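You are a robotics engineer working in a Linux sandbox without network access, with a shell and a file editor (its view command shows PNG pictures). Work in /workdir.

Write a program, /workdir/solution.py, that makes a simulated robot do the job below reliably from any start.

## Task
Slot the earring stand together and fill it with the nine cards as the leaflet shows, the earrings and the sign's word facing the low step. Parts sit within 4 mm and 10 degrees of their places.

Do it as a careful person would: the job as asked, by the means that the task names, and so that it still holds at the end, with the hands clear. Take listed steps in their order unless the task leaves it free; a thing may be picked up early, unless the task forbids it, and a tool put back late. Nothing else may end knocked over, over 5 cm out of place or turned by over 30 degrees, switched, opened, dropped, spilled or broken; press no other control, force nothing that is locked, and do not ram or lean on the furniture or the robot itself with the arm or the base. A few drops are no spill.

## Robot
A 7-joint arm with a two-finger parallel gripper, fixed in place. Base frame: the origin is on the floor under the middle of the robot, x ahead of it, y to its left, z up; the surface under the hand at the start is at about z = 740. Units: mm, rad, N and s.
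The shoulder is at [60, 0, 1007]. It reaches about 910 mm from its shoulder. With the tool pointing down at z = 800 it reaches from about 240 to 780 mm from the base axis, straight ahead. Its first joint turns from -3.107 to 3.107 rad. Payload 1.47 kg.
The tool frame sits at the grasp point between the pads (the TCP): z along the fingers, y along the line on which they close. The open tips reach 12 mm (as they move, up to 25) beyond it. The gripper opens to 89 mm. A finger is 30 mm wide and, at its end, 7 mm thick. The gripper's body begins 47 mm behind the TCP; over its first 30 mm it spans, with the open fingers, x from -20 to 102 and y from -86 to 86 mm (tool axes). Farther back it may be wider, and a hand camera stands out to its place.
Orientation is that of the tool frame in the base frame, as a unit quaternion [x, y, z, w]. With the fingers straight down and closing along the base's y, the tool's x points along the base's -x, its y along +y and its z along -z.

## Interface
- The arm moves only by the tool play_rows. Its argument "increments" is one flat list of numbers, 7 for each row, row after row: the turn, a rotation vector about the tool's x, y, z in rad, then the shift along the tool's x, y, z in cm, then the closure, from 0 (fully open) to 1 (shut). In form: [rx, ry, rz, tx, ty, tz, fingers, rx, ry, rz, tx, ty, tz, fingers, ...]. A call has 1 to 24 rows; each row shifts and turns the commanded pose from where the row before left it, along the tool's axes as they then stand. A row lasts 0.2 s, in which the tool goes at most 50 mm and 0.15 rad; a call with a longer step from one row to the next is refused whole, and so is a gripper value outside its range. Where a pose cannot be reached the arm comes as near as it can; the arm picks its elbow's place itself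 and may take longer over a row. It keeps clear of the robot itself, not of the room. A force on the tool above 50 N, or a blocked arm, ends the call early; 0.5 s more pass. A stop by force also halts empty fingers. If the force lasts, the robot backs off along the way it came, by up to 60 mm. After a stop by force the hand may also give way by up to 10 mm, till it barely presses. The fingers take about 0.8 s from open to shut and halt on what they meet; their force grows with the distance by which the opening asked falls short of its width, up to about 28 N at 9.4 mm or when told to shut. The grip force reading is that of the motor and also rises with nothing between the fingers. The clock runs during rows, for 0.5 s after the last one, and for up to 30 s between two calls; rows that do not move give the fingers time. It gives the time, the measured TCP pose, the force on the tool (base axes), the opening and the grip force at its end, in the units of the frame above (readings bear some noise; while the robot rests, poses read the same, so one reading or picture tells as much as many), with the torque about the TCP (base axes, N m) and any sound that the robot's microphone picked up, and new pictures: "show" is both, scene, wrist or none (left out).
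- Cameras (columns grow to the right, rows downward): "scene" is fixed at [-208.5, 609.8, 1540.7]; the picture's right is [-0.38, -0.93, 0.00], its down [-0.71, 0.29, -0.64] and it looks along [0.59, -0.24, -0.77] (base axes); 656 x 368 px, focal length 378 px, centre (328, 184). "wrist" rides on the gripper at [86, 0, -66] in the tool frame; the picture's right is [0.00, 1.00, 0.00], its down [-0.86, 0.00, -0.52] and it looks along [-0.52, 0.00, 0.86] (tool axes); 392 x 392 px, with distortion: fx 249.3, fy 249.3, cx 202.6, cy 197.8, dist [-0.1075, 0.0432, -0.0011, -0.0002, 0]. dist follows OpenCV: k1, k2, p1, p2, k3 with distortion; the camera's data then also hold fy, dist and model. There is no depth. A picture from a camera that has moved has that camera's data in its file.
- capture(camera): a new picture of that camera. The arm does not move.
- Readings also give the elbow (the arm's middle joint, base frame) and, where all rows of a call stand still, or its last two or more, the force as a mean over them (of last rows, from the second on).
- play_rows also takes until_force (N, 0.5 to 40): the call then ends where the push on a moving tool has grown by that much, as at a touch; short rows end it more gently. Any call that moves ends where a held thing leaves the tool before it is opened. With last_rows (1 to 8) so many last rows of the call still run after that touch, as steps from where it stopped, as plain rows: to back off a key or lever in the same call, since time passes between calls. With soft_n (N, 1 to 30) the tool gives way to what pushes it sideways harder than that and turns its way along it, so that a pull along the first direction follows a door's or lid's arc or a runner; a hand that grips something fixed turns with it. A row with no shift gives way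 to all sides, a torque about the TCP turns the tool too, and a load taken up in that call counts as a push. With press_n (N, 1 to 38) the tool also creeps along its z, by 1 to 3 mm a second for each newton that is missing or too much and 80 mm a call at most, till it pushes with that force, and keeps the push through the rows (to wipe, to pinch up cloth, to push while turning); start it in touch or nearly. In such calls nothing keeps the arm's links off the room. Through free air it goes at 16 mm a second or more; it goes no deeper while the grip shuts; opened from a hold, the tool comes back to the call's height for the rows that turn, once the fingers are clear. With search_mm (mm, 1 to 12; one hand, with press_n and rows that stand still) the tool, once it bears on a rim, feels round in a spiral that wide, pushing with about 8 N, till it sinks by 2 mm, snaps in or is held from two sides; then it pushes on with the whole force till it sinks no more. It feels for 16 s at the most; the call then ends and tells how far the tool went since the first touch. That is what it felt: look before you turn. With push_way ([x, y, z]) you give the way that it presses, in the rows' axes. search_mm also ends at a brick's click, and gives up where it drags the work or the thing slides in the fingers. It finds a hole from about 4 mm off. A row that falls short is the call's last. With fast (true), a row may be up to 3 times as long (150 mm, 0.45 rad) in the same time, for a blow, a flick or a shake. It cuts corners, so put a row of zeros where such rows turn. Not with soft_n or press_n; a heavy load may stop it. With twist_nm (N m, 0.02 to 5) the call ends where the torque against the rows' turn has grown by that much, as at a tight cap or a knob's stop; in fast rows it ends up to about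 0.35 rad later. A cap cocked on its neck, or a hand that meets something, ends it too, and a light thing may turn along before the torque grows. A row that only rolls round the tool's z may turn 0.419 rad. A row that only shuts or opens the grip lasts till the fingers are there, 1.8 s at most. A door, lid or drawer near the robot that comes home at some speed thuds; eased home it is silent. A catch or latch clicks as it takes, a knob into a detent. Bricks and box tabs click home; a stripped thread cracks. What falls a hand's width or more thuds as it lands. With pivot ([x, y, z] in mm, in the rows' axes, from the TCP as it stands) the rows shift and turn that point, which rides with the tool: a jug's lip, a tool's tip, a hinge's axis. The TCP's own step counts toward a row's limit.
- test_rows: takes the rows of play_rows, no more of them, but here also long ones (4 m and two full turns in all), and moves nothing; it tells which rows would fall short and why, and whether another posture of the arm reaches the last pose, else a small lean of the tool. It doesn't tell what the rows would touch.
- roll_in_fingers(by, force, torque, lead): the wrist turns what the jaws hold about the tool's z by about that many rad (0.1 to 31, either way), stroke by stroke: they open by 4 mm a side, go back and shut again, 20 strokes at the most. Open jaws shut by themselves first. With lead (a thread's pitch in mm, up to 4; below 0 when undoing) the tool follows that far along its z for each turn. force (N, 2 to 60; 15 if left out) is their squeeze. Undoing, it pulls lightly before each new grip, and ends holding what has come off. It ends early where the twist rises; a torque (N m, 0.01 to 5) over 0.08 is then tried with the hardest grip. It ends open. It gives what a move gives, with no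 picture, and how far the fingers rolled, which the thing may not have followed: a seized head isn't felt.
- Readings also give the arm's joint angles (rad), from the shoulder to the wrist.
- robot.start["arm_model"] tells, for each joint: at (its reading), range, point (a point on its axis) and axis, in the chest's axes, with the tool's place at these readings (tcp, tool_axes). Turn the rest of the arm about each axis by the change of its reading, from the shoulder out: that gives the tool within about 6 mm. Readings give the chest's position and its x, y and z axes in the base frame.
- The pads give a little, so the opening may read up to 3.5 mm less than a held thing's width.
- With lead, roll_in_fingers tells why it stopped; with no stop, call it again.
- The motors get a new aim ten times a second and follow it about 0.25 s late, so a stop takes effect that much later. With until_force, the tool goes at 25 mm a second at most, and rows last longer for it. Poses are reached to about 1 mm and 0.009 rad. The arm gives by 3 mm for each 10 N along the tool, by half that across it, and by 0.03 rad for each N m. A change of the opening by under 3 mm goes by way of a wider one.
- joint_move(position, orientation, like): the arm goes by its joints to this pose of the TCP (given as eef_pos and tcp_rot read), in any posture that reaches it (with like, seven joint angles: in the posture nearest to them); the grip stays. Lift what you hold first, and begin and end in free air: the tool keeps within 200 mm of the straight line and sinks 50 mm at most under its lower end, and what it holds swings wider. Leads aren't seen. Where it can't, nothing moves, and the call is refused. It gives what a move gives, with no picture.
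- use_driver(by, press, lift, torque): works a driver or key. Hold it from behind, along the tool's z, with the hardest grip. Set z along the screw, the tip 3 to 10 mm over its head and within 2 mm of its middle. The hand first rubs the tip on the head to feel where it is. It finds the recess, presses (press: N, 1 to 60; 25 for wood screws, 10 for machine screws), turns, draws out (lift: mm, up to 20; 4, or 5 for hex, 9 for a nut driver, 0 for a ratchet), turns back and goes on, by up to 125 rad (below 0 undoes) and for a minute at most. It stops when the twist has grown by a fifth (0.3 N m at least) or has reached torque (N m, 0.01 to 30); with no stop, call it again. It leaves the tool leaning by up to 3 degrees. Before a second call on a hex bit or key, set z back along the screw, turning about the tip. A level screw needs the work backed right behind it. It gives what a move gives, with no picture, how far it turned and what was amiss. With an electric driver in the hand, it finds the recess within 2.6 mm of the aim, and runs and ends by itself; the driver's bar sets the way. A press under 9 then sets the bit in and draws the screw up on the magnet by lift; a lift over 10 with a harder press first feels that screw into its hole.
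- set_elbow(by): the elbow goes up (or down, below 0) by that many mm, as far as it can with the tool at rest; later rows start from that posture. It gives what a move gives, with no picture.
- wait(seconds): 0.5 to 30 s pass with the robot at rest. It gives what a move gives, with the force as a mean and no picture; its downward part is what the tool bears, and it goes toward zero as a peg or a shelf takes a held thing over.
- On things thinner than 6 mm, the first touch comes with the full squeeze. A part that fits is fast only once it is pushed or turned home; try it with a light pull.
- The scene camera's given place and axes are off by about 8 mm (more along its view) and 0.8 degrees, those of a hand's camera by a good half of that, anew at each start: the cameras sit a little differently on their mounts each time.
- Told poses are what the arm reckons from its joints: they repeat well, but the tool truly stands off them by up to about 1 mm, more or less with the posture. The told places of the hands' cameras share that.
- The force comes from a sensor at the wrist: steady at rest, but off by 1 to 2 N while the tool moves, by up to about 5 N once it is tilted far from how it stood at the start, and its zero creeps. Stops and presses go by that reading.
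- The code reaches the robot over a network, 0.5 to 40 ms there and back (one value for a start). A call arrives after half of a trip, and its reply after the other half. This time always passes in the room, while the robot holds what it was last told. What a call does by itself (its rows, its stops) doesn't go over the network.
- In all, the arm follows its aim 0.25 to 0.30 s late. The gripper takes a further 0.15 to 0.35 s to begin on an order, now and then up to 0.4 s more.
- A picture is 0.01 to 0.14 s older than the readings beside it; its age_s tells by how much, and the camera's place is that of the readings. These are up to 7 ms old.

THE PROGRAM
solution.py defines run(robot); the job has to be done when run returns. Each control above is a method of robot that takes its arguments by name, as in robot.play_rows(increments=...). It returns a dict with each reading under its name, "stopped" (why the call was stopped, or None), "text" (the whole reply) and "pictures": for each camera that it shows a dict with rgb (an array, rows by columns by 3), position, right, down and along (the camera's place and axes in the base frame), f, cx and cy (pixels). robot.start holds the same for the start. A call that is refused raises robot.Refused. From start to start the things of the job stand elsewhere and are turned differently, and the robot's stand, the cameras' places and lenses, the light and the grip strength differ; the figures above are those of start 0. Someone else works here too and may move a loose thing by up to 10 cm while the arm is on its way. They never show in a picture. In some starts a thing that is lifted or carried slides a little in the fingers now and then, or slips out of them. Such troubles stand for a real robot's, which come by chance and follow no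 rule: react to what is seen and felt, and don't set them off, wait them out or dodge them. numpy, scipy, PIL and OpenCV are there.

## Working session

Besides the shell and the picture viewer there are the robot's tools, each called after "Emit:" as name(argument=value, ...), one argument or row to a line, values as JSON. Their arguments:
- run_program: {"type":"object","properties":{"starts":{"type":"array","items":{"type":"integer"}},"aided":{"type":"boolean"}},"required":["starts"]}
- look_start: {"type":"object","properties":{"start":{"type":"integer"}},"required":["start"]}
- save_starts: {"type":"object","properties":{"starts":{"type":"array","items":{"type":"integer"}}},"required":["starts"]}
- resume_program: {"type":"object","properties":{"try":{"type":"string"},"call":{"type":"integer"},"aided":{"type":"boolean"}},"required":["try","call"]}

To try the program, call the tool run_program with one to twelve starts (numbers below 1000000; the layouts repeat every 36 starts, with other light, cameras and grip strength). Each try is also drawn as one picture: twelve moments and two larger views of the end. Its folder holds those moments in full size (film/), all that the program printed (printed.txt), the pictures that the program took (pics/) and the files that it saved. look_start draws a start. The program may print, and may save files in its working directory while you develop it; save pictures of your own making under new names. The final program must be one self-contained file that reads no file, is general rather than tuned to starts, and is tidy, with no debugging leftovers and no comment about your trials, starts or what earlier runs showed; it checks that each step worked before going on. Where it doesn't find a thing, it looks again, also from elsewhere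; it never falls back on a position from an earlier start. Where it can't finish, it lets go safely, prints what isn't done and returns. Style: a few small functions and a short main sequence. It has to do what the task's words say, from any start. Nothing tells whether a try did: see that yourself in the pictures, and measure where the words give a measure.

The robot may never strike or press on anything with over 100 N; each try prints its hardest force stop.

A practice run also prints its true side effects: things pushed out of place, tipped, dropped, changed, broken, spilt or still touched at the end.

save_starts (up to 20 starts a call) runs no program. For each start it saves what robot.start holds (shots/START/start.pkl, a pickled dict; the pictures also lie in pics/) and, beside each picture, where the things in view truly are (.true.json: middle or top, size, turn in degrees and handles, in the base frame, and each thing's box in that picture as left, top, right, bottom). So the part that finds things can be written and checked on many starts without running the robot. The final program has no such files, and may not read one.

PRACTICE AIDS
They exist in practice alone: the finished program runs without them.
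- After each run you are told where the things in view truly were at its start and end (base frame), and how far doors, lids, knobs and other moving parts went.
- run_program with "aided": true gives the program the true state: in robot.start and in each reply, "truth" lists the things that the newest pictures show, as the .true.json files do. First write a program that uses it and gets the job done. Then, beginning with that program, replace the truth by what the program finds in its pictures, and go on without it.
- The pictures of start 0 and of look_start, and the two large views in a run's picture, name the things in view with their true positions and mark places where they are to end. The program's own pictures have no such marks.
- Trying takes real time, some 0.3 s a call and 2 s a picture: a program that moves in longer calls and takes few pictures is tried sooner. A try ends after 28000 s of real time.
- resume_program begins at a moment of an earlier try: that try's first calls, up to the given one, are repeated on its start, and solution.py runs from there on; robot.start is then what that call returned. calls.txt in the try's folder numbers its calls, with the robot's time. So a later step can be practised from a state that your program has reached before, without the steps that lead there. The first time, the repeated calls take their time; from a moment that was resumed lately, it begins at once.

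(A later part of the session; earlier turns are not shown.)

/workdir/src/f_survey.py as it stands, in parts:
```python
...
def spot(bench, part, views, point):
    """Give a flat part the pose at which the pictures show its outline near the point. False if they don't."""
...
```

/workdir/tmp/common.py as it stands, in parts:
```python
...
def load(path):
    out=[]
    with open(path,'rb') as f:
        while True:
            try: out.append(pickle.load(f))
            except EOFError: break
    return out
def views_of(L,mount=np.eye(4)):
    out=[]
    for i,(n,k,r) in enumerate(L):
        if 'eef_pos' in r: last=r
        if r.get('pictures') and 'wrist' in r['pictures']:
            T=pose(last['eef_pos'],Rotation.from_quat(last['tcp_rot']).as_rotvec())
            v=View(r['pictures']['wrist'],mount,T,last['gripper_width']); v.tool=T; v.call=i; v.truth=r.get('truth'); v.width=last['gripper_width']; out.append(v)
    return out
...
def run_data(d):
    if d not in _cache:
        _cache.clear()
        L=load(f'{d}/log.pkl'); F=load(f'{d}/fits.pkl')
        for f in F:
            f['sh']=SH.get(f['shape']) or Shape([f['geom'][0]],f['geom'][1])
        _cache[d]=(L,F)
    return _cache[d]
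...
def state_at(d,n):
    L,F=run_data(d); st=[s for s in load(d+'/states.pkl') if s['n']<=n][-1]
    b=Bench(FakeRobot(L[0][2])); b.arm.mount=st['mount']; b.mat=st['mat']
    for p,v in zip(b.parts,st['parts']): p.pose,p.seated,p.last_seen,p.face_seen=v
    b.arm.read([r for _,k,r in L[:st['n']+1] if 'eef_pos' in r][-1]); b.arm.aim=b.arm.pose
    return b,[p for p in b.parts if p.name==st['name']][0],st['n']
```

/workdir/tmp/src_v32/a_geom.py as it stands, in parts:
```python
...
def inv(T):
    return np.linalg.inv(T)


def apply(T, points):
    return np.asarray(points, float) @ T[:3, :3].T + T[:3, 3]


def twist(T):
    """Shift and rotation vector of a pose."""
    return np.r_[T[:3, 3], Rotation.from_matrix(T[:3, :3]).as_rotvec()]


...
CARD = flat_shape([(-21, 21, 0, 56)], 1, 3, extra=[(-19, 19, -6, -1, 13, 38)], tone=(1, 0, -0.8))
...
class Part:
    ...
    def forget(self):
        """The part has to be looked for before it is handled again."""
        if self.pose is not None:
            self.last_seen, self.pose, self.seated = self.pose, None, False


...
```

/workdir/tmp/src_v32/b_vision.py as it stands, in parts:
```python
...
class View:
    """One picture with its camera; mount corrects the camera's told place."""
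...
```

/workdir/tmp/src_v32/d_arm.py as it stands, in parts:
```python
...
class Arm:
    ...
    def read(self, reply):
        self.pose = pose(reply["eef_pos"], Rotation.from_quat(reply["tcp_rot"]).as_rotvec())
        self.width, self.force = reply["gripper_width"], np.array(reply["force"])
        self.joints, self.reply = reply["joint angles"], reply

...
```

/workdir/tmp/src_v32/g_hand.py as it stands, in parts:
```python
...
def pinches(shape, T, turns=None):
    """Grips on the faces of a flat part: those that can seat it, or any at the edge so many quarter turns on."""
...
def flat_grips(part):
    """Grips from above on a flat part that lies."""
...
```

View /workdir/tmp/v.png

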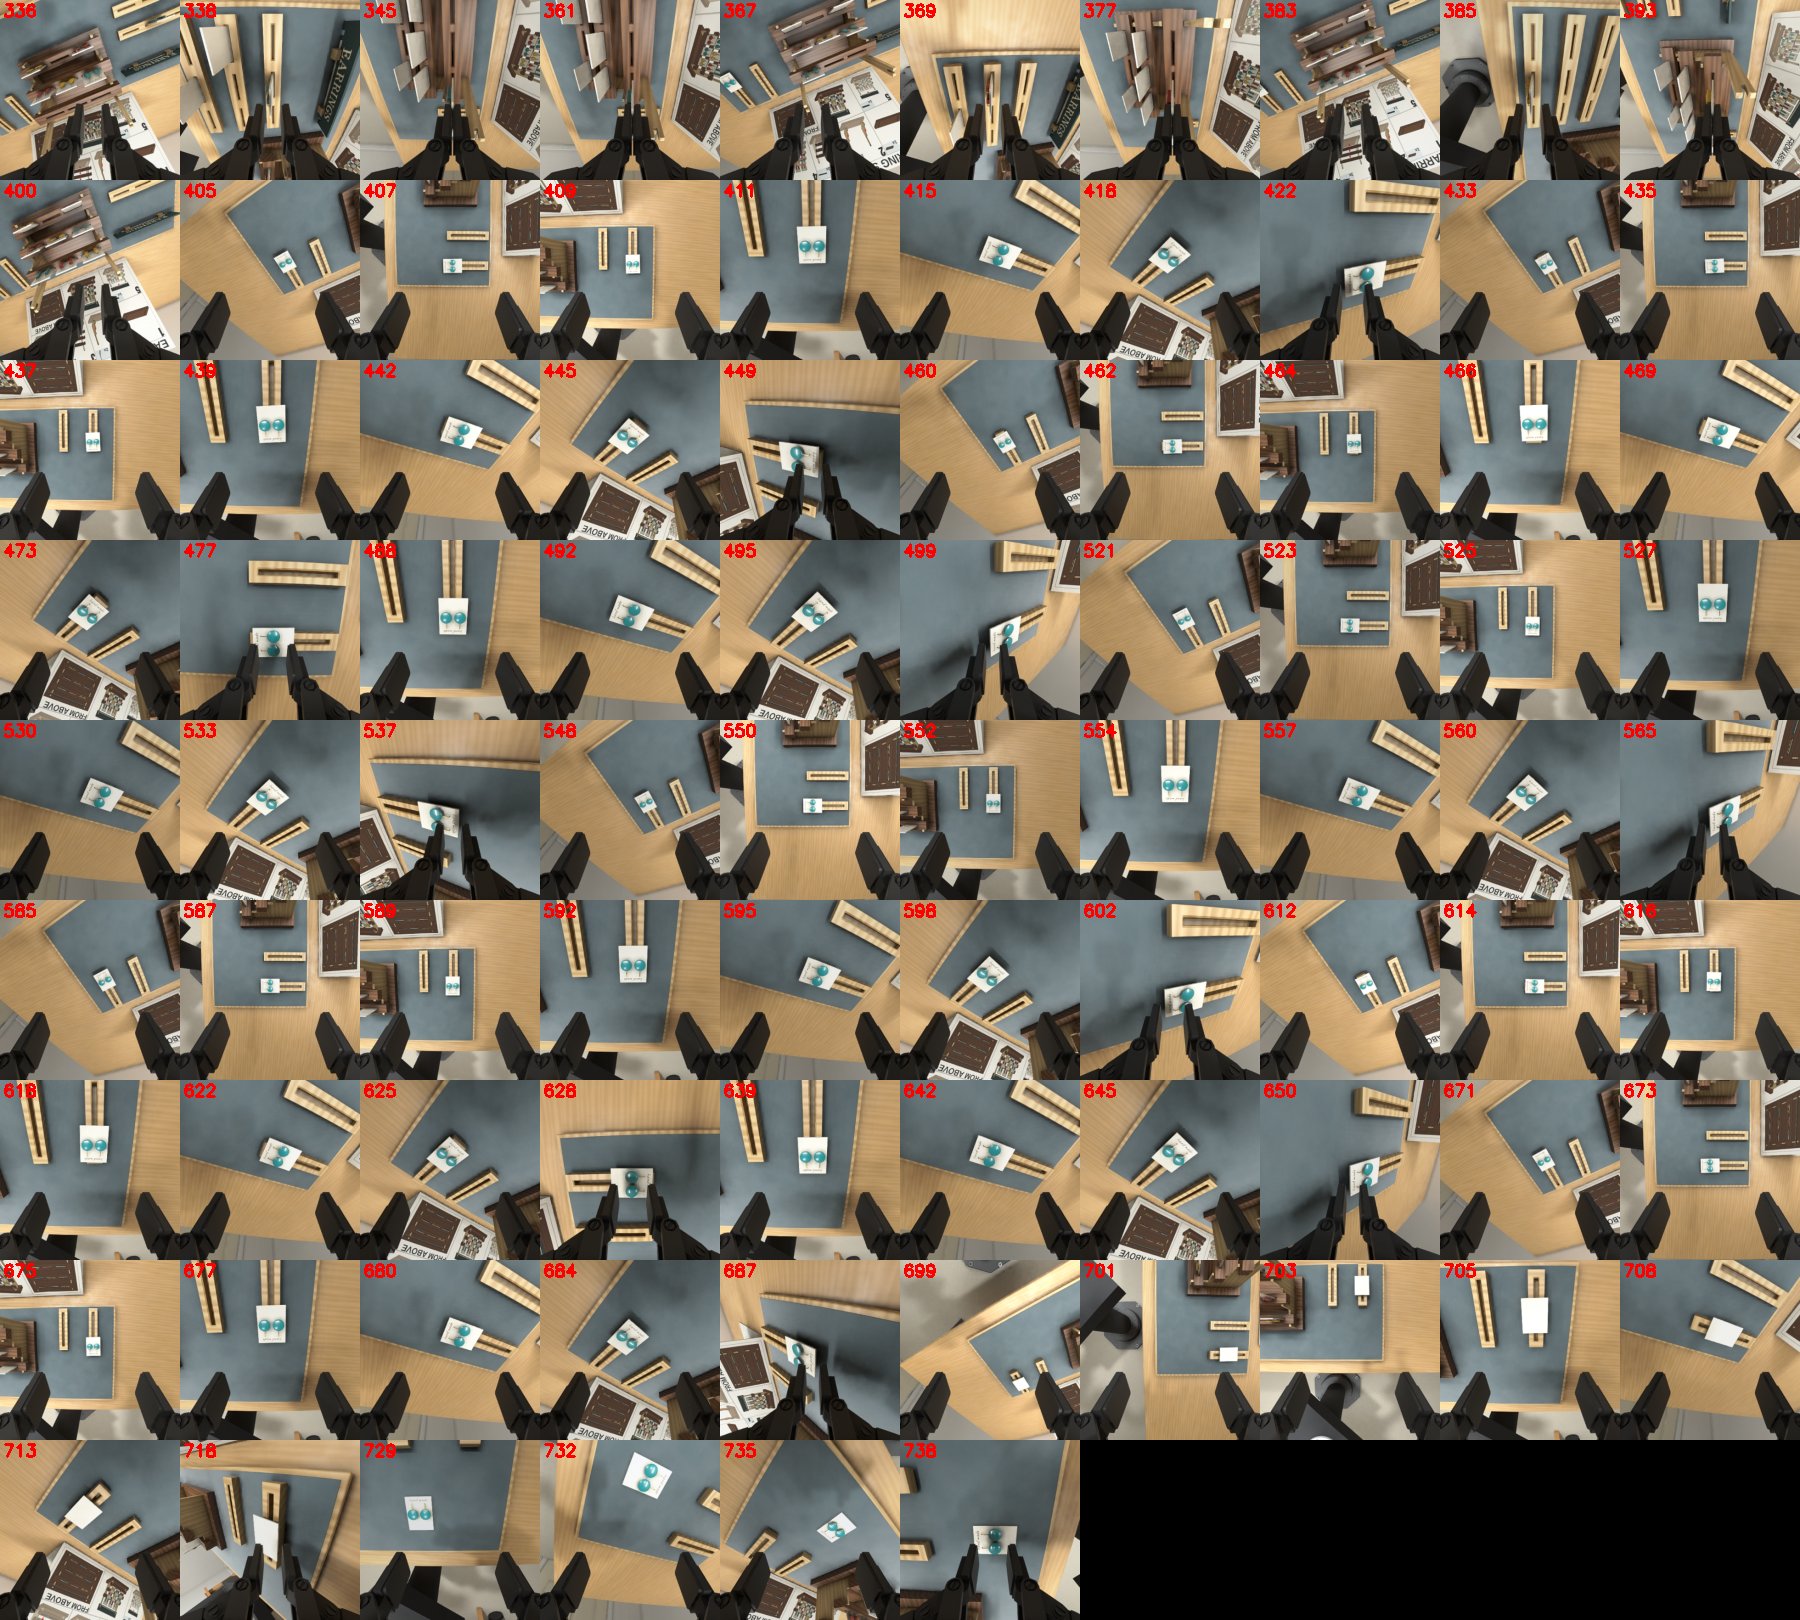

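```bash
cd /workdir && cat src/d_arm.py src/e_bench.py; cat tmp/build.sh; cat tmp/c1.py
```

```text
# ---------------------------------------------------------------- moving

DOWN = turned(x=np.pi)
OPEN = 89.0
BODY = [(-24, 24, -50, 50, -95, -68), (-38, 38, -52, 52, -150, -95), (-42, 42, -42, 42, -290, -150),
        (68, 104, -16, 16, -88, -47), (30, 80, -8, 8, -125, -70), (-60, -36, -22, 22, -120, -72)]


def hand_solids(tool, width):
    return solids(tool, np.r_[finger_boxes(width), BODY])


class Arm:
    """The robot, with a running estimate of its commanded pose (the aim)."""

    def __init__(self, robot):
        self.robot, self.closure, self.mount = robot, 0.0, np.eye(4)
        model = robot.start["arm_model"]
        joints = np.array(model["point"])
        self.shoulder = joints[1] + robot.start["chest position"]
        self.span = np.linalg.norm(joints[3] - joints[1]) + np.linalg.norm(joints[5] - joints[3])
        wrist, axis = model["tcp"] - joints[5], np.array(model["axis"][6])
        self.wrist_back, self.wrist_aside = wrist @ axis, np.linalg.norm(np.cross(wrist, axis))
        self.read(robot.start)
        self.aim, self.doubt = self.pose, 100 * self.SCATTER

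    SCATTER = np.diag([0.35] * 3 + [0.003] * 3) ** 2

    def read(self, reply):
        self.pose = pose(reply["eef_pos"], Rotation.from_quat(reply["tcp_rot"]).as_rotvec())
        self.width, self.force = reply["gripper_width"], np.array(reply["force"])
        self.joints, self.reply = reply["joint angles"], reply

    def track(self, goal):
        """Carry the aim on to the goal, and correct it by the measured pose."""
        back = inv(goal) @ self.aim
        carry = np.kron(np.eye(2), back[:3, :3])
        carry[:3, 3:] = np.cross(back[:3, 3], back[:3, :3].T).T
        self.doubt = carry @ self.doubt @ carry.T + 0.02 * self.SCATTER
        miss = twist(inv(goal) @ self.pose)
        total = self.doubt + self.SCATTER * (1 + self.force @ self.force)
        if self.reply["stopped"] or miss @ inv(total) @ miss > 60:
            self.aim, self.doubt = self.pose, 25 * self.SCATTER
        else:
            gain = self.doubt @ inv(total)
            self.aim, self.doubt = goal @ untwist(gain @ miss), self.doubt - gain @ self.doubt

    def play(self, path, **options):
        """Go through the poses, one row each. False if the arm was stopped or fell short."""
        for first in range(0, len(path), 24):
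            poses = [self.aim] + path[first:first + 24]
            steps = [twist(inv(a) @ b) for a, b in zip(poses, poses[1:])]
            rows = [float(v) for s in steps for v in (*s[3:], *s[:3] / 10, self.closure)]
            try:
                self.read(self.robot.play_rows(increments=rows, **options))
            except self.robot.Refused:
                return False
            self.track(poses[-1])
            miss = twist(inv(poses[-1]) @ self.aim)
            if self.reply["stopped"] or np.linalg.norm(miss[:3]) > 8 or np.linalg.norm(miss[3:]) > 0.025:
                return False
        return True

    def heading(self, tool):
        """The tool's bearing from the shoulder, and how far the camera's side is turned from it."""
        out = tool[:2, 3] - self.shoulder[:2]
        bearing = np.arctan2(out[1], out[0])
        return bearing, wrap(np.arctan2(tool[1, 0] + tool[0, 1], tool[0, 0] - tool[1, 1]) - bearing)

    def line(self, start, goal, step):
        """Poses along a straight line that turn the way the last joint allows."""
        h0, h1 = (sum(self.heading(T)) for T in (start, goal))
        upright = turned(z=-h0) @ start
        lean = twist(inv(upright) @ turned(z=-h1) @ goal)[3:]
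        shift = goal[:3, 3] - start[:3, 3]
        count = int(max(np.linalg.norm(shift) / step, (abs(h1 - h0) + np.linalg.norm(lean)) / 0.12)) + 1
        path = []
        for s in np.arange(1, count + 1) / count:
            path.append(turned(z=h0 + s * (h1 - h0)) @ upright @ pose(turn=s * lean))
            path[-1][:3, 3] = start[:3, 3] + s * shift
        return path

    def move(self, goal, step=15.0, **options):
        return self.play(self.line(self.aim, goal, step) + [goal], **options)

    def untwine(self, goal):
        """Reach the goal with the elbow on top; it drifts aside in the course of the rows."""
        bearing, turn = self.heading(goal)
        try:
            self.read(self.robot.joint_move(position=goal[:3, 3].tolist(),
                                            orientation=Rotation.from_matrix(goal[:3, :3]).as_quat().tolist(),
                                            like=[bearing, 0.3, 0, 1.7, 0, 1.1, -turn]))
        except self.robot.Refused:
            return
        self.aim, self.doubt = self.pose, 25 * self.SCATTER

    def press(self, force):
        self.play([self.aim] * 12, press_n=force)
        self.aim, self.doubt = self.pose, 25 * self.SCATTER

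    def grip(self, width):
        closure = float(np.clip(1 - width / OPEN, 0, 1))
        if closure != self.closure:
            self.closure = closure
            self.play([self.aim] * 5)

    def stretch(self, tool):
        """The distance from the shoulder to the wrist at this pose."""
        axis = tool[:3, 2]
        out = tool[:3, 3] - self.wrist_back * axis - self.shoulder
        return np.hypot(out @ axis, np.linalg.norm(np.cross(out, axis)) - self.wrist_aside)

    def spare_reach(self, tool):
        stretch = self.stretch(tool)
        return min(self.span - stretch, stretch - 170, 200 * (2.75 - abs(self.heading(tool)[1])))

    def within_reach(self, tool):
        """The pose, drawn toward or pushed from the shoulder as far as is needed."""
        for _ in range(40):
            stretch = self.stretch(tool)
            excess = stretch - np.clip(stretch, 190, self.span - 12)
            if abs(excess) < 0.1:
                break
            tool = pose(np.r_[-excess * unit(tool[:2, 3] - self.shoulder[:2]), 0]) @ tool
        return tool

    def look(self):
        picture = self.robot.capture(camera="wrist")["pictures"]["wrist"]
        return View(picture, self.mount, self.pose, self.width)


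# ---------------------------------------------------------------- the bench

NUDGED = (2, 2, 0.7, 0.002, 0.002, 0.012)
SEEN = 0.45
# The table, and the room behind the board where the leaflet stands.
ROOM = ([(-900, 900, -221, 600, -200, -BOARD_THICKNESS)]
        + [(-380, 380, y, 500, -BOARD_THICKNESS, z) for y, z in ((150, 20), (190, 60), (225, 150), (270, 270))])


class Bench:
    """What is known of the board and the parts, and the ways to move among them."""

    def __init__(self, robot):
        self.arm = Arm(robot)
        self.board, self.base = Part("board", BOARD), Part("base", BASE, np.eye(4))
        self.sides = [Part(f"{name} side", SIDE, pose((x, 0, 0), (0, 0, np.pi / 2)), [self.base])
                      for name, x in (("left", -SIDE_X), ("right", SIDE_X))]
        self.rails = [Part(f"{name} rail", RAIL, pose((0, y, z + 3)), self.sides)
                      for name, (y, z) in zip(("low", "middle", "top"), SEATS)]
        self.cards = [Part(name, CARD, rail.place @ pose((x, 0, 0)), [rail])
                      for rail, row in zip(self.rails, LEAFLET) for name, x in zip(row[::-1], CARD_X[::-1])]
        self.sign = Part("sign", SIGN, pose((0, POST_NOTCH[0], POST_NOTCH[1] - 8)), self.sides)
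        self.parts = [self.board, self.base, *self.sides, *self.rails, *self.cards, self.sign]
        self.base.seated = True
        self.held = self.grip = self.hold = self.origin = self.mat = None
        self.daring, self.misses, self.random = 4.0, [], np.random.default_rng(0)

    def others(self, *parts):
        if self.held:
            self.held.pose = self.arm.pose @ self.hold
        return solids_of([p for p in self.parts if p not in parts])

    def obstacles(self, *parts):
        return np.r_[self.others(*parts), solids(self.board.pose, ROOM)]

    def room(self, tools, width, obstacles, load=None, hold=None, enough=30.0):
        """The least gap that the hand and its load keep at these poses."""
        moving = [hand_solids(T, width) for T in tools]
        moving += [solids(T @ hold, load.shape.boxes) for T in tools if load]
        return clearance(np.concatenate(moving), obstacles, enough)

    def route(self, goal, step):
        """The poses on the way to the goal: up, across and down, as high as the things need."""
        arm, obstacles, routes = self.arm, self.obstacles(self.held), []
        gap = 10 if not self.held else 24 if self.held.shape is SIDE else 14
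        if any(part.lost for part in self.parts):
            gap = 60
        for lift in (0, 12, 25, 40, 60, 85, 120, 160, 200, 240):
            top = max(arm.aim[2, 3], goal[2, 3]) + lift
            first, last = (arm.within_reach(raised(T, top - T[2, 3])) for T in (arm.aim, goal))
            legs = [[arm.line(arm.aim, first, s), [arm.within_reach(T) for T in arm.line(first, last, s)],
                     arm.line(last, goal, s)] for s in (10, step)]
            up, across, down = (self.room(leg, arm.width, obstacles, self.held, self.hold, gap) for leg in legs[0])
            routes.append((across + 2 * min(up, down, 3) - lift / 25, sum((leg + leg[-1:] for leg in legs[1]), [])))
            if across >= gap and min(up, down) >= 3:
                break
        return max(routes, key=lambda route: route[0])[1]

    def untwine(self):
        """Go up into free air and back to the usual posture. A flipped wrist swings wide in that."""
        arm, obstacles = self.arm, self.obstacles(self.held)
        gap = 150 if abs(arm.joints[4]) > 1.5 or arm.joints[5] < 0 else 55
        for lift in range(0, 330, 30):
            above = arm.within_reach(raised(arm.aim, lift))
            if self.room([above], arm.width, obstacles, self.held, self.hold, gap) >= gap:
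                break
        arm.move(above, 30)
        level = pose(above[:3, 3], (0, 0, sum(arm.heading(above)))) @ DOWN
        arm.untwine(arm.within_reach(level) if arm.joints[5] < 0 else above)

    def approach(self, goal):
        """Go to the goal, or as near as the joints allow. False if the arm fell short."""
        arm = self.arm
        for again in (False, True):
            if again or abs(arm.joints[2]) > 0.7 or abs(arm.joints[4]) > 1.8 or arm.joints[5] < 0:
                self.untwine()
            arrived = arm.play(self.route(goal, 25 if self.held else 35) + [goal])
            if self.held and arm.width < 1:
                raise Trouble("it slipped out")
            if arm.reply["stopped"]:
                raise Trouble("the arm was stopped on its way")
            if arrived:
                return True
        return False

    def travel(self, goal):
        if not self.approach(goal):
            raise Trouble("the arm fell short")

    def over(self, x, y, z, heading, pitch):
        """A tool pose in the board's frame; the camera is on the side that heading (degrees) gives."""
        return self.board.pose @ pose((x, y, z), (0, 0, np.radians(heading))) @ DOWN @ turned(y=pitch)

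    def look_from(self, tool):
        self.approach(self.arm.within_reach(tool))
        return self.arm.look()

    def look_at(self, point, toward, distance):
        """A picture of the point, taken from that direction."""
        arm, obstacles, options = self.arm, self.obstacles(self.held), []
        lean = pose(point, Rotation.align_vectors([toward], [(0, 0, 1)])[0].as_rotvec())
        for back, angle in itertools.product((0, 50, 100, 150), np.arange(16) * np.pi / 8):
            eye = lean @ pose((0, 0, distance + back), (0, 0, angle))
            wanted = eye @ DOWN @ turned(y=0.42) @ pose((-86, 0, 66))
            tool = arm.within_reach(wanted)
            cost = (back / 100 + np.linalg.norm(tool - wanted) / 100 + np.arccos(-tool[2, 2])
                    + 0.1 * abs(arm.heading(tool)[1] - arm.heading(arm.aim)[1]))
            gap = self.room([tool], arm.width, obstacles, self.held, self.hold)
            options.append((cost + 30 - gap + max(-arm.spare_reach(tool), 0), tool))
        return self.look_from(min(options, key=lambda option: option[0])[1])

    def refit(self, part, views, sigma, pivot=(0, 0, 0)):
        """Correct a part's pose if the pictures show it about there."""
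        T, score = fit(part.shape, part.pose, views, self.others(part), sigma, pivot)
        if score > SEEN:
            part.pose = T
        return score > SEEN

    def places(self, views, measure, size, height, extent, count, blocks):
        """Level poses at which the pictures show a patch of that colour and size."""
        frame = raised(self.board.pose, height)
        values = ground_map(views, frame, extent, 4, lambda v: measure(*log_colours(v, self.mat)), blocks)
        headings = np.radians(np.arange(-90, 90, 2))
        return [frame @ T for T in best_places(values, extent, 4, patch(*size), np.hypot(*size) / 2 + 20,
                                               headings, count)]


cd /workdir; cat src/*.py tmp/dbg.py > solution.py; python -m pyflakes solution.py 2>/dev/null | head
def _choose(rng):
    names = [n for row in LEAFLET for n in row[::-1]]
    return {n: None for n in [names[rng.integers(0, 4)], names[rng.integers(5, 9)], 'sign']}
```

```bash
cd /workdir && cat > tmp/cap.py <<'EOF'

_put = put_in
class _Cap(Exception): pass
def put_in(bench, part):
    if _rec.n > 455: raise _Cap()
    return _put(bench, part)
_run2 = run
def run(robot):
    try: _run2(robot)
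    except _Cap: print("capped")
EOF
cat src/*.py tmp/dbg.py tmp/cap.py > solution.py; cat tmp/brief.sh; cat tmp/t49.py; cat tmp/x7.py
```

```text
grep -h "SLIP\|TROUBLE\|RECOVERED\| move \| true \|gripped\|squared\|#" $1/notes.txt | awk -v a=${2:-0} -v b=${3:-99999} '$1>=a && $1<=b' | sed 's/np.float64//; s/array//; s/  */ /g; s/\.0\([],]\)/\1/g; s/\.\([], ]\)/\1/g; s/out of reach, approached as far as the arm can: row [0-9]* //; s/(1 is at.*//; s/\(gripped [a-z ]*[0-9.]*\) \[[^]]*\] [0-9.]*/\1/; s/; the commanded.*//' | grep -v "gripped.* 0.[0-9]* 1$" | cut -c1-110
exec(open('/workdir/tmp/common.py').read())
d='runs/'+sys.argv[1]; L=load(d+'/log.pkl'); B=load(d+'/states.pkl')[0]['parts'][0][0]
for i in range(int(sys.argv[2]),int(sys.argv[3])+1):
    n,k,r=L[i]
    if 'eef_pos' in r:
        T=inv(B)@pose(r['eef_pos'],Rotation.from_quat(r['tcp_rot']).as_rotvec())
        print(i,n[:5],len(k.get('increments',[]))//7,T[:3,3].round(),T[:3,2].round(1),np.round(r['joint angles'],1),np.round(r['elbow']),r['gripper_width'],np.round(r['force']),(r['stopped'] or '')[:40])
    else: print(i,n,r.get('refused',''))
def run(robot):
    bench, part = restore(robot)
    step = [p for p in bench.parts if p.shape is part.shape]
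    complete(bench, step)
    print('missing', [p.name for p in step if not p.seated])
```

Emit:
run_program(
  starts=[188],
  aided=true,
)

```text
start 188: the program ran to its end; ended at 572 s after 260 calls; force stops 0; side effects: none; picture: runs/050_start188/film.png
truly, at the start (base frame, mm): stepped side middle [504.0, 370.0, 847.0], turned -45.0 degrees; stepped side middle [568.0, 306.0, 847.0], turned -45.0 degrees; slotted rail middle [385.0, 187.0, 761.0], turned -45.0 degrees; red disc earring card middle [77.0, 579.0, 786.0], turned -45.0 degrees; teal disc earring card middle [160.0, 574.0, 786.0], turned -45.0 degrees; yellow disc earring card middle [-5.0, 584.0, 786.0], turned -45.0 degrees; slotted rail middle [424.0, 226.0, 761.0], turned -45.0 degrees; teal drop earring card middle [72.0, 662.0, 786.0], turned -45.0 degrees; yellow drop earring card middle [82.0, 496.0, 786.0], turned -45.0 degrees; red drop earring card middle [121.0, 535.0, 786.0], turned -45.0 degrees; slotted rail middle [462.0, 264.0, 761.0], turned -45.0 degrees; yellow bar earring card middle [38.0, 540.0, 786.0], turned -45.0 degrees; red bar earring card middle [33.0, 623.0, 786.0], turned -45.0 degrees; teal bar earring card middle [116.0, 618.0, 786.0], turned -45.0 degrees; earrings sign middle [202.0, 689.0, 773.0], turned -45.0 degrees; earring stand base middle [325.0, 474.0, 761.0], turned -45.0 degrees
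truly, at the end (base frame, mm): stepped side middle [265.0, 534.0, 851.0], turned -45.0 degrees; stepped side middle [385.0, 414.0, 851.0], turned -45.0 degrees; slotted rail middle [350.0, 499.0, 863.0], turned -45.0 degrees; red disc earring card middle [245.0, 470.0, 823.0], turned -45.0 degrees; teal disc earring card middle [283.0, 432.0, 823.0], turned -45.0 degrees; yellow disc earring card middle [321.0, 394.0, 823.0], turned -45.0 degrees; slotted rail middle [319.0, 467.0, 829.0], turned -45.0 degrees; teal drop earring card middle [277.0, 502.0, 858.0], turned -45.0 degrees; yellow drop earring card middle [314.0, 462.0, 857.0], turned -45.0 degrees; red drop earring card middle [353.0, 424.0, 857.0], turned -45.0 degrees; slotted rail middle [288.0, 436.0, 795.0], turned -45.0 degrees; yellow bar earring card middle [309.0, 534.0, 892.0], turned -45.0 degrees; red bar earring card middle [345.0, 495.0, 891.0], turned -45.0 degrees; teal bar earring card middle [383.0, 456.0, 891.0], turned -45.0 degrees; earrings sign middle [370.0, 519.0, 941.0], turned -45.0 degrees; earring stand base middle [325.0, 474.0, 761.0], turned -45.0 degrees
The stand is complete.
```

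```bash
cd /workdir && cp tmp/final_v32.py solution.py; cat tmp/common.py; sed -n '/^class View/,/def project/p' src/b_vision.py | head -40; sed -n '/^def inspect(/,/^def find_again/p' src/f_survey.py; grep -n "SIDE_HOLDERS\|^CARD =\|^def fingertip\|^def finger_boxes" -A3 src/a_geom.py src/b_vision.py | head -60
```

```text
import pickle,time,json,glob,sys,os
exec(''.join(open(f).read() for f in sorted(glob.glob('/workdir/src/[a-y]_*.py'))))
np.set_printoptions(suppress=True,linewidth=200)
def true_board(s):
    t=json.load(open(f'/workdir/shots/{s%36}/pics/000_scene.true.json'))['things']
    sg=[x for x in t if 'sign' in x['name']][0]
    R=turned(z=np.radians(sg['yaw']))
    return pose(np.array(sg['centre'])-apply(R,[-240,65,21]))@R

def load(path):
    out=[]
    with open(path,'rb') as f:
        while True:
            try: out.append(pickle.load(f))
            except EOFError: break
    return out
def views_of(L,mount=np.eye(4)):
    out=[]
    for i,(n,k,r) in enumerate(L):
        if 'eef_pos' in r: last=r
        if r.get('pictures') and 'wrist' in r['pictures']:
            T=pose(last['eef_pos'],Rotation.from_quat(last['tcp_rot']).as_rotvec())
            v=View(r['pictures']['wrist'],mount,T,last['gripper_width']); v.tool=T; v.call=i; v.truth=r.get('truth'); v.width=last['gripper_width']; out.append(v)
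    return out
def draw(v,items,sc=1.7,blocks=None,flip=True):
    im=cv2.resize(v.rgb[...,::-1].astype('u1'),None,fx=sc,fy=sc,interpolation=cv2.INTER_CUBIC)
    for it in items:
        shape,T=it[:2]; col=it[2] if len(it)>2 else (0,0,255)
        bl=np.concatenate([np.zeros((0,5,3))]+[solids(o[1],o[0].boxes) for o in items if o is not it]) if blocks is None else blocks
        for u in Trace(v,shape,T,bl,2).uv: cv2.circle(im,tuple(np.rint(((u+.5)*sc-.5)*16).astype(int)),12,col,-1,cv2.LINE_AA,4)
    return np.ascontiguousarray(im[::-1,::-1]) if flip else im
def sheet(ims,nc,path='tmp/v.png'):
    ims=list(ims)
    while len(ims)%nc: ims.append(ims[0]*0)
    cv2.imwrite(path,np.vstack([np.hstack(ims[i:i+nc]) for i in range(0,len(ims),nc)]))
SH={'BASE':BASE,'SIDE':SIDE,'RAIL':RAIL,'SIGN':SIGN,'CARD':CARD,'BOARD':BOARD}
_cache={}
def run_data(d):
    if d not in _cache:
        _cache.clear()
        L=load(f'{d}/log.pkl'); F=load(f'{d}/fits.pkl')
        for f in F:
            f['sh']=SH.get(f['shape']) or Shape([f['geom'][0]],f['geom'][1])
        _cache[d]=(L,F)
    return _cache[d]
def view_at(L,i,P=None):
    last=[r for n,k,r in L[:i+1] if 'eef_pos' in r][-1]
    T=pose(last['eef_pos'],Rotation.from_quat(last['tcp_rot']).as_rotvec())
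    v=View(L[i][2]['pictures']['wrist'],np.eye(4),T,last['gripper_width']); v.tool=T; v.call=i; v.truth=L[i][2].get('truth'); v.width=last['gripper_width']
    if P is not None: v.pose=P
    return v
import re
def note(*a):
    if VERBOSE: print('   ',*a)
VERBOSE=False
K = np.array([1, 1, 1, 57.3, 57.3, 57.3])
class FakeRobot:
    def __init__(s,start): s.start=start
def bench_at(d,L,statefile):
    st=pickle.load(open(statefile,'rb')); b=Bench(FakeRobot(L[0][2])); b.arm.mount=st['mount']; b.mat=st['mat']
    for p,(T,seated,last) in zip(b.parts,st['parts']): p.pose,p.seated,p.last_seen=T,seated,last
    b.arm.read([r for n,k,r in L[:st['n']+1] if 'eef_pos' in r][-1]); b.arm.aim=b.arm.pose
    return b,st['n']
def falls(dirs):
    for d in dirs:
        L=load(d+'/log.pkl')
        for l in open(d+'/notes.txt'):
            m=re.match(r'(\d+) FALLEN (.*?) \[(.*?)\] (\S+) (\S+) (\[.*\])',l)
            if not m: continue
            n=int(m[1]); sf=[f for f in glob.glob(f'{d}/state_*_{m[2].replace(" ","_")}.pkl')]
            sf=max(sf,key=lambda f:int(f.split('state_')[1].split('_')[0]))
            b,n0=bench_at(d,L,sf); part=[p for p in b.parts if p.name==m[2]][0]
            if part.pose is not None: part.last_seen,part.pose=part.pose,None
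            V=views_of(L,b.arm.mount)
            yield dict(tag=f'{d.split("start")[1]}:{n0}',bench=b,part=part,far=[v for v in V if v.call<=n][-2:],near=[v for v in V if v.call>n][:3],centre=np.array(eval(m[6])),yaw=float(m[4]),tilt=float(m[5]),dir=d,n=n0)
def state_at(d,n):
    L,F=run_data(d); st=[s for s in load(d+'/states.pkl') if s['n']<=n][-1]
    b=Bench(FakeRobot(L[0][2])); b.arm.mount=st['mount']; b.mat=st['mat']
    for p,v in zip(b.parts,st['parts']): p.pose,p.seated,p.last_seen,p.face_seen=v
    b.arm.read([r for _,k,r in L[:st['n']+1] if 'eef_pos' in r][-1]); b.arm.aim=b.arm.pose
    return b,[p for p in b.parts if p.name==st['name']][0],st['n']
class View:
    """One picture with its camera; mount corrects the camera's told place."""

    def __init__(self, picture, mount=np.eye(4), tool=None, width=0.0):
        axes = np.stack([picture[k] for k in ("right", "down", "along")], 1)
        self.told = pose(picture["position"], Rotation.from_matrix(axes).as_rotvec())
        self.pose = self.told @ mount
        self.focal = np.array([picture["f"], picture.get("fy", picture["f"])])
        self.centre = np.array([picture["cx"], picture["cy"]]) - 0.5
        self.dist = np.array(picture.get("dist", np.zeros(5)), float)
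        self.rgb = picture["rgb"].astype(np.float32)
        self.tool = tool
        self.fingers = solids_of([]) if tool is None else solids(tool, finger_boxes(width, 1.5))
        r, g, b = np.moveaxis(np.log(self.rgb + 40), 2, 0)
        colour = cv2.GaussianBlur(np.dstack([r - g, g - b]), (0, 0), 0.6)
        gain = max(float(blur_of(self.rgb)) / 0.9, 1) ** 1.3
        self.tones = np.dstack([gain * (r + g + b) / 3, 2.2 * colour])

    def pixels(self, local):
        """Pixels of points that are given in the camera's frame."""
        x, y = np.moveaxis(np.clip(local[..., :2] / np.maximum(local[..., 2:], 1), -3, 3), -1, 0)
        k1, k2, p1, p2, k3 = self.dist
        r2 = x * x + y * y
        scale = 1 + r2 * (k1 + r2 * (k2 + r2 * k3))
        bent = np.stack([x * scale + 2 * p1 * x * y + p2 * (r2 + 2 * x * x),
                         y * scale + 2 * p2 * x * y + p1 * (r2 + 2 * y * y)], -1)
        return bent * self.focal + self.centre

    def project(self, points):
def inspect(bench, part, point):
    """Look closely from several sides to see just how a part lies near that point. False if none does."""
    if part.shape is RAIL:
        return inspect_rail(bench, part)
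    bench.arm.grip(OPEN)
    views = [bench.look_at(point, bench.board.pose[:3, :3] @ toward, 170 if part.shape is CARD else 270)
             for toward in ((0, 0.3, 1), (-0.5, -0.3, 1), (0.4, -0.55, 1))]
    part.forget()
    found = spot(bench, part, views, point)
    for other in bench.cards:
        if found and other.lost:
            spot(bench, other, views, point)
    return found


def see_board(bench, views):
    """Follow the board, with the loose parts on it, and the stand, if they have been nudged."""
    board, stand = bench.board.pose, levelled(bench.base.pose)
    T, score = best_fit(BOARD, [board, raised(stand, board[2, 3] - stand[2, 3])], views, bench.others(bench.board),
                        (5, 5, 0.3, 0.001, 0.001, 0.012))
    moved = levelled(T) @ inv(board)
    note("board", round(score, 2), (twist(inv(board) @ T) * K).round(1))
    if score > SEEN and np.linalg.norm((T - board) @ (-250, -95, 0, 1)) > 2.5:
        for part in bench.parts:
            if part.pose is not None and not part.seated:
                part.pose = moved @ part.pose
    see_stand(bench, views, [stand, moved @ stand], NUDGED)


def find_again(bench, part):
src/a_geom.py:158:CARD = flat_shape([(-21, 21, 0, 56)], 1, 3, extra=[(-19, 19, -6, -1, 13, 38)], tone=(1, 0, -0.8))
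src/a_geom.py-159-
src/a_geom.py-160-# The board's own frame lies on its mat, under the middle of the base as it is laid out.
src/a_geom.py-161-CARD_HOLDERS = [(x, y) for y in (-150, -95, -40) for x in (-312, -250, -188)]
src/a_geom.py:162:SIDE_HOLDERS = [(200, 52), (290, 52)]
src/a_geom.py-163-SIGN_HOLDER = (-240, 65)
src/a_geom.py-164-HOLDERS = ([(-345, -155, y - 12, y + 12, 0, 14) for y in (-150, -95, -40)]
src/a_geom.py:165:           + [(x - 12, x + 12, y - 62, y + 62, 0, 14) for x, y in SIDE_HOLDERS]
src/a_geom.py-166-           + [(x - 8, x + 8, 53, 77, 0, 14) for x in (-295, -185)])
src/a_geom.py-167-BOARD = Shape([rim_edges(0, -25, 0, 354, 149, 10)] + [box_edges(b, 10) for b in HOLDERS[:5]],
src/a_geom.py-168-              [(-360, 360, -180, 130, -BOARD_THICKNESS, 0)] + HOLDERS)
--
src/a_geom.py:244:def fingertip(width):
src/a_geom.py-245-    """How far the tips reach beyond the TCP at this opening."""
src/a_geom.py-246-    return np.sqrt(55 ** 2 - (width / 2 - 9) ** 2) - 30.5
src/a_geom.py-247-
--
src/a_geom.py:249:def finger_boxes(width, margin=0.0):
src/a_geom.py-250-    tip, inner = fingertip(width), width / 2
src/a_geom.py-251-    boxes = [(-16, 16, inner, inner + 7, tip - 8, tip), (-16, 16, inner, inner + 12.5, tip - 39, tip - 8),
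src/a_geom.py-252-             (-19, 19, inner + 1, inner + 24, tip - 54, tip - 39), (-19, 19, inner + 5, inner + 42, -90, tip - 54)]
```

```bash
cd /workdir && cat > tmp/t80.py <<'EOF'
exec(open('/workdir/tmp/common.py').read())
d='runs/050_start188'; b,_,n=state_at(d,9999); L,F=run_data(d)
v0=views_of(L)[3]; CAM=inv(v0.tool)@v0.told
def V(i,w=89):
    p=json.load(open(f'runs/049_start188/pics/{i}_wrist.json')); p['rgb']=cv2.imread(f'runs/049_start188/pics/{i}_wrist.png')[...,::-1]
    v=View(p); return View(p,b.arm.mount,v.told@inv(CAM),w)
part=[p for p in b.cards if p.name=='teal disc'][0]; part.seated=False
B=b.board.pose
for ids,pk in (((411,415,418),422),((439,442,445),449),((466,469,473),477),((488,492,495),499),((527,530,533),537),((554,557,560),565),((592,595,598),602),((618,622,625),628),((639,642,645),650),((677,680,684),687)):
    part.forget() if part.pose is not None else None
    spot(b,part,[V(i) for i in ids],apply(B,(290,0,15)))
    T=part.pose; tool=V(pk).tool
    G=list(pinches(CARD,T))+flat_grips(part)
    g=min(G,key=lambda g:np.linalg.norm(twist(inv(T@g.above)@tool)*K)+g.cost*.01)
    A=inv(B)@T@g.at
    print(pk,'top',apply(inv(B)@T,(0,0,56)).round(1),'n',(inv(B)@T)[:3,1].round(2),'res',(twist(inv(T@g.above)@tool)*K).round(1),'cost',round(g.cost,2),'open',round(g.opening,1),'slope',round(np.arcsin(g.at[1,2]/np.hypot(g.at[1,2],g.at[2,2])),2),'pitch',round(np.arcsin(g.held[0,2]),2),'press',g.press,'x',A[:3,0].round(1))
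EOF
OMP_NUM_THREADS=1 python tmp/t80.py; for r in runs/04[4-8]_*; do grep -h "gripped.* 11$" $r/notes.txt 2>/dev/null | awk -v r=$r '{print r, $0}' | sed 's/runs.//; s/\[.*\]//' ; done | cut -c1-80 | tail -70
```

```text
422 top [291.4 -21.4  13.2] n [ 0.    0.02 -1.  ] res [-1.6 -0.7  0.5 -0.3  0.1  0.3] cost 1.34 open 23.7 slope 1.2 pitch 0.0 press 4 x [-1. -0. -0.]
449 top [291.3  -9.4  13.5] n [ 0.    0.01 -1.  ] res [-0.2 -1.3  0.1  0.  -0.1 -0.1] cost 1.41 open 18.0 slope 1.2 pitch -0.15 press 4 x [ 1.  -0.   0.1]
477 top [291.8  -3.1  13.6] n [-0.    0.01 -1.  ] res [-0.8 -0.  -0.7 -0.3  0.   0.1] cost 0.26 open 30 slope 1.57 pitch 0.3 press 0.0 x [-1.  -0.   0.3]
499 top [290.4 -27.6  13.7] n [ 0.01  0.01 -1.  ] res [-1.1 -0.3 -0.1  0.  -0.2 -0. ] cost 1.13 open 14.1 slope 0.85 pitch 0.0 press 0 x [-1.  0. -0.]
537 top [289.2 -26.7  13.2] n [ 0.01  0.02 -1.  ] res [ 0.4 -1.3 -0.5 -0.1 -0.3 -0. ] cost 1.34 open 18.0 slope 1.2 pitch 0.0 press 4 x [ 1. -0.  0.]
565 top [289.6 -18.3  13.8] n [-0.    0.01 -1.  ] res [-2.1 -0.5  0.3 -0.3 -0.   0.1] cost 1.13 open 14.1 slope 0.85 pitch 0.0 press 0 x [-1.  0.  0.]
602 top [287.6 -17.2  13.5] n [ 0.02  0.01 -1.  ] res [-1.  -0.8 -0.1 -0.2  0.4  0.1] cost 1.34 open 23.7 slope 1.2 pitch 0.0 press 4 x [-1. -0. -0.]
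628 top [288.4  -4.9  13.6] n [ 0.01  0.01 -1.  ] res [-0.3 -0.8  0.2  0.  -0.2 -0.1] cost 0.26 open 30 slope 1.57 pitch -0.3 press 0.0 x [ 1.  -0.   0.3]
650 top [289.9 -27.   13.5] n [ 0.01  0.01 -1.  ] res [-1.8 -0.8 -0.2 -0.2 -0.2 -0. ] cost 1.13 open 15.6 slope 0.85 pitch 0.15 press 0 x [-1.  -0.1  0.1]
687 top [291.4 -24.8  13.4] n [ 0.    0.02 -1.  ] res [-0.6  0.1  0.5 -0.   0.   0.1] cost 0.8 open 16.9 slope 0.85 pitch 0.0 press 0 x [1. 0. 0.]
044_start163 296 gripped red bar 2.1  24.4 2.54 11
044_start163 348 gripped red bar 2.1  24.2 1.13 11
044_start168 309 gripped yellow drop 1.9  23.9 2.54 11
044_start168 351 gripped yellow drop 1.9  24.1 1.13 11
044_start168 400 gripped yellow drop 1.9  25.1 1.13 11
044_start168 494 gripped red bar 1.9  24.4 1.34 11
044_start168 572 gripped yellow drop 0.0  22.3 1.49 11
044_start168 619 gripped yellow drop 1.9  24.5 1.13 11
045_start172 359 gripped yellow disc 0.0  21.2 2.74 11
045_start172 387 gripped yellow disc 0.0  18.6 2.82 11
045_start172 415 gripped yellow disc 0.0  18.7 2.74 11
045_start172 443 gripped yellow disc 0.0  19.7 2.82 11
045_start172 469 gripped yellow disc 0.0  21.6 2.74 11
045_start173 311 gripped yellow bar 2.0  18.7 2.54 11
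045_start173 359 gripped yellow bar 2.0  19.1 2.54 11
045_start173 406 gripped yellow bar 2.0  19.0 1.13 11
045_start173 503 gripped sign 0.0  18.2 1.13 11
045_start173 533 gripped sign 0.0  18.0 1.13 11
045_start173 568 gripped sign 0.0  18.1 1.13 11
045_start173 599 gripped sign 0.0  17.5 1.13 11
045_start174 163 gripped teal disc 0.0  22.7 2.54 11
045_start174 190 gripped teal disc 0.0  21.3 2.54 11
045_start174 324 gripped yellow bar 0.0  21.9 2.54 11
045_start174 352 gripped yellow bar 0.0  21.9 2.54 11
045_start174 373 gripped teal disc 0.0  22.5 2.54 11
045_start174 402 gripped teal disc 2.0  24.7 2.67 11
045_start174 449 gripped teal disc 2.0  24.0 1.13 11
045_start174 561 gripped yellow bar 2.0  23.7 1.13 11
045_start174 701 gripped yellow drop 2.0  24.0 1.13 11
045_start175 179 gripped teal disc 2.0  24.3 0.39 11
045_start176 173 gripped red disc 1.9  24.4 2.54 11
045_start176 218 gripped red disc 1.9  24.1 0.93 11
045_start176 349 gripped yellow bar 1.9  23.7 1.78 11
045_start176 395 gripped yellow bar 0.0  22.9 0.93 11
045_start176 422 gripped yellow bar 1.9  24.5 0.93 11
045_start177 179 gripped yellow disc 2.0  17.8 0.93 11
045_start177 331 gripped red bar 2.0  18.6 2.54 11
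045_start177 403 gripped red bar 0.0  18.0 0.93 11
045_start177 467 gripped red bar 0.0  17.7 0.93 11
048_start172 329 gripped red bar 1.9  22.8 1.13 11
048_start172 375 gripped red bar 1.9  22.7 1.13 11
048_start172 429 gripped yellow disc 0.0  20.2 2.89 11
048_start172 458 gripped yellow disc 0.0  21.4 2.74 11
048_start172 484 gripped yellow disc 0.0  18.8 2.74 11
048_start172 513 gripped yellow disc 0.0  21.3 2.82 11
048_start172 539 gripped yellow disc 0.0  18.4 2.82 11
048_start172 567 gripped yellow disc 0.0  21.2 2.89 11
048_start173 276 gripped red bar 2.4  19.4 1.33 11
048_start173 327 gripped teal disc 0.0  18.8 2.89 11
048_start173 355 gripped teal disc 2.0  19.3 2.97 11
048_start173 402 gripped teal disc 2.0  19.6 0.93 11
048_start173 465 gripped sign 4.0  20.6 1.64 11
048_start173 520 gripped sign 4.0  20.9 0.93 11
048_start174 193 gripped red drop 2.0  24.3 1.82 11
048_start174 301 gripped teal drop 0.0  22.7 2.54 11
048_start174 402 gripped red drop 2.0  24.4 0.93 11
048_start174 442 gripped teal drop 2.0  24.4 2.54 11
048_start174 483 gripped teal drop 2.0  23.9 1.13 11
048_start177 133 gripped yellow disc 5.2  20.8 2.06 11
048_start177 178 gripped yellow disc 2.0  18.1 0.93 11
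048_start177 312 gripped teal drop 7.5  21.9 1.7 11
048_start177 356 gripped teal drop 2.0  18.5 0.93 11
048_start177 514 gripped sign 4.0  20.0 2.33 11
048_start177 566 gripped sign 4.0  19.4 1.13 11
```

```bash
cd /workdir && sed -n '446,465p;652,662p' runs/049_start188/calls.txt | tr '\n' ';'; echo; grep -c . runs/049_start18[89]/calls.txt runs/049_start194/calls.txt; grep -l REFUSED runs/04[3-8]*/notes.txt | head -20; grep -h REFUSED runs/04[3-8]*/notes.txt | cut -c1-200 | head; OMP_NUM_THREADS=1 python tmp/t49.py 048_start172 324 337;  OMP_NUM_THREADS=1 python tmp/t49.py 048_start174 478 490
```

```text
446 1123.4 s play_rows;447 1123.4 s capture;448 1124.4 s play_rows;449 1126.5 s play_rows;450 1129.9 s play_rows;451 1131.8 s play_rows;452 1133.9 s play_rows;453 1140.9 s play_rows;454 1141.8 s play_rows;455 1142.7 s play_rows;456 1143.8 s play_rows;457 1149.2 s play_rows;458 1152.1 s play_rows;459 1154.4 s play_rows;460 1156.3 s play_rows;461 1158.0 s play_rows;462 1160.7 s play_rows;463 1162.7 s play_rows;464 1167.0 s joint_move;465 1170.8 s play_rows;652 1726.5 s capture;653 1727.5 s play_rows;654 1729.8 s play_rows;655 1733.1 s play_rows;656 1735.0 s play_rows;657 1739.6 s play_rows;658 1741.3 s play_rows;659 1742.8 s play_rows;660 1744.7 s play_rows;661 1747.2 s play_rows;662 1750.4 s play_rows;
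runs/049_start188/calls.txt:680
runs/049_start189/calls.txt:478
runs/049_start194/calls.txt:495
runs/048_start173/notes.txt
runs/048_start174/notes.txt
404    # REFUSED joint_move it found no way there; nothing moved
414    # REFUSED joint_move it found no way there; nothing moved
540    # REFUSED joint_move it found no way there; nothing moved
545    # REFUSED joint_move it found no way there; nothing moved
404    # REFUSED joint_move it found no way there; nothing moved
413    # REFUSED joint_move it found no way there; nothing moved
324 play_ 5 [284.  -3. 105.] [-0.1  0.2 -1. ] [ 0.8  0.6 -0.5  1.7  0.5  0.8  1.6] [ 217.  116. 1232.] 13.7 [-0.  1. -0.] 
325 play_ 20 [289. -53.  47.] [-0.   0.7 -0.7] [ 0.2  0.4  0.2  2.1  1.8  0.2 -0.6] [ 224.   43. 1252.] 13.7 [1. 2. 1.] 
326 capture 
327 play_ 2 [289. -53.  49.] [-0.   0.7 -0.8] [ 0.2  0.4  0.2  2.1  1.8  0.2 -0.6] [ 223.   43. 1252.] 13.7 [0. 1. 1.] 
328 play_ 7 [289. -37.  31.] [-0.   0.7 -0.8] [ 0.3  0.5  0.1  2.   1.8  0.2 -0.6] [ 240.   54. 1238.] 13.7 [0. 1. 1.] 
329 play_ 11 [290. -18.  72.] [-0.   0.7 -0.8] [ 0.3  0.4  0.1  2.   1.6  0.2 -0.3] [ 225.   54. 1249.] 1.9 [1. 1. 1.] 
330 play_ 7 [289. -18.  93.] [-0.   0.7 -0.8] [ 0.3  0.4  0.1  2.1  1.5  0.2 -0.2] [ 212.   51. 1258.] 1.9 [1. 2. 0.] 
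331 play_ 24 [276. -58. 102.] [-0.4  0.  -0.9] [ 0.2  0.6  0.   1.6  0.3  1.2 -0.7] [ 255.   47. 1227.] 0.0 [0. 1. 0.] stopped in row 20: the held thing left t
332 play_ 6 [276. -58. 147.] [-0.4  0.  -0.9] [ 0.2  0.5  0.   1.5  0.3  1.3 -0.7] [ 243.   43. 1238.] 0.0 [ 0.  0. -0.] 
333 play_ 5 [276. -58. 147.] [-0.4  0.  -0.9] [ 0.2  0.5  0.   1.5  0.3  1.3 -0.7] [ 243.   43. 1238.] 88.8 [0. 0. 0.] 
334 play_ 24 [ 254. -130.  229.] [ 0.  -0.1 -1. ] [ 0.1  0.1  0.2  1.9 -0.1  1.2 -2.5] [ 135.   23. 1294.] 88.8 [-1. -0.  0.] 
335 play_ 9 [ 248. -147.  229.] [ 0. -0. -1.] [ 0.1 -0.   0.2  2.  -0.   1.1 -3.1] [ 107.   18. 1300.] 88.8 [ 0.  0. -0.] 
336 capture 
337 play_ 19 [279. -77. 260.] [-0.4 -0.  -0.9] [ 0.2  0.5 -0.1  1.3  0.4  1.6 -2.2] [ 232.   36. 1247.] 88.8 [ 0.  0. -0.] 
478 play_ 5 [284.  -3. 105.] [-0.1  0.2 -1. ] [ 0.1  0.2 -0.3  2.2  0.3  0.6  2. ] [ 163.   -2. 1286.] 13.5 [0. 0. 1.] 
479 play_ 20 [290. -55.  49.] [ 0.   0.7 -0.7] [ 0.   0.2 -0.2  2.4  2.6  0.2 -1.2] [ 160.   -8. 1287.] 13.5 [0. 0. 0.] 
480 capture 
481 play_ 2 [290. -54.  48.] [ 0.   0.7 -0.7] [-0.   0.2 -0.2  2.4  2.6  0.2 -1.1] [ 162.   -8. 1287.] 13.5 [0. 0. 1.] 
482 play_ 7 [290. -38.  30.] [ 0.   0.7 -0.7] [ 0.   0.3 -0.2  2.4  2.6  0.3 -1.2] [ 186.   -7. 1276.] 13.5 [0. 0. 1.] 
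483 play_ 11 [290. -20.  72.] [ 0.   0.7 -0.7] [-0.   0.2 -0.1  2.3  2.5  0.1 -1. ] [ 167.   -7. 1285.] 2.0 [0. 0. 0.] 
484 play_ 7 [291. -19.  92.] [ 0.   0.7 -0.7] [-0.   0.1 -0.1  2.3  2.4  0.1 -0.9] [ 153.   -7. 1290.] 2.0 [0. 1. 0.] 
485 play_ 7 [291. -20. 243.] [ 0.   0.7 -0.7] [-0.3 -0.3  0.2  2.6  0.7  0.2  0.8] [  31.   20. 1303.] 2.0 [0. 0. 0.] 
486 joint 0 [291. -20. 243.] [ 0.   0.7 -0.7] [-0.4 -0.3  0.2  2.5  0.8  0.2  0.8] [  32.   25. 1302.] 2.0 [0. 0. 0.] 
487 play_ 24 [272. -73. 243.] [-0.2 -0.1 -1. ] [-0.2  0.  -0.   1.9  0.2  1.4 -0.8] [ 112.  -13. 1300.] 2.0 [1. 0. 0.] 
488 play_ 20 [ 262. -100.  103.] [-0.  0. -1.] [-0.2 -0.   0.1  2.4  0.   0.7 -1.7] [ 103.   -5. 1302.] 2.0 [0. 0. 1.] 
489 play_ 13 [262. -99.  75.] [-0.  0. -1.] [-0.2  0.   0.1  2.4  0.   0.7 -1.7] [ 122.   -9. 1298.] 2.0 [0. 0. 1.] stopped in row 12: the force on the tool
490 play_ 5 [ 261. -100.   75.] [-0.  0. -1.] [-0.2  0.   0.1  2.5  0.   0.7 -1.7] [ 121.   -9. 1298.] 6.8 [0. 0. 0.] 
```

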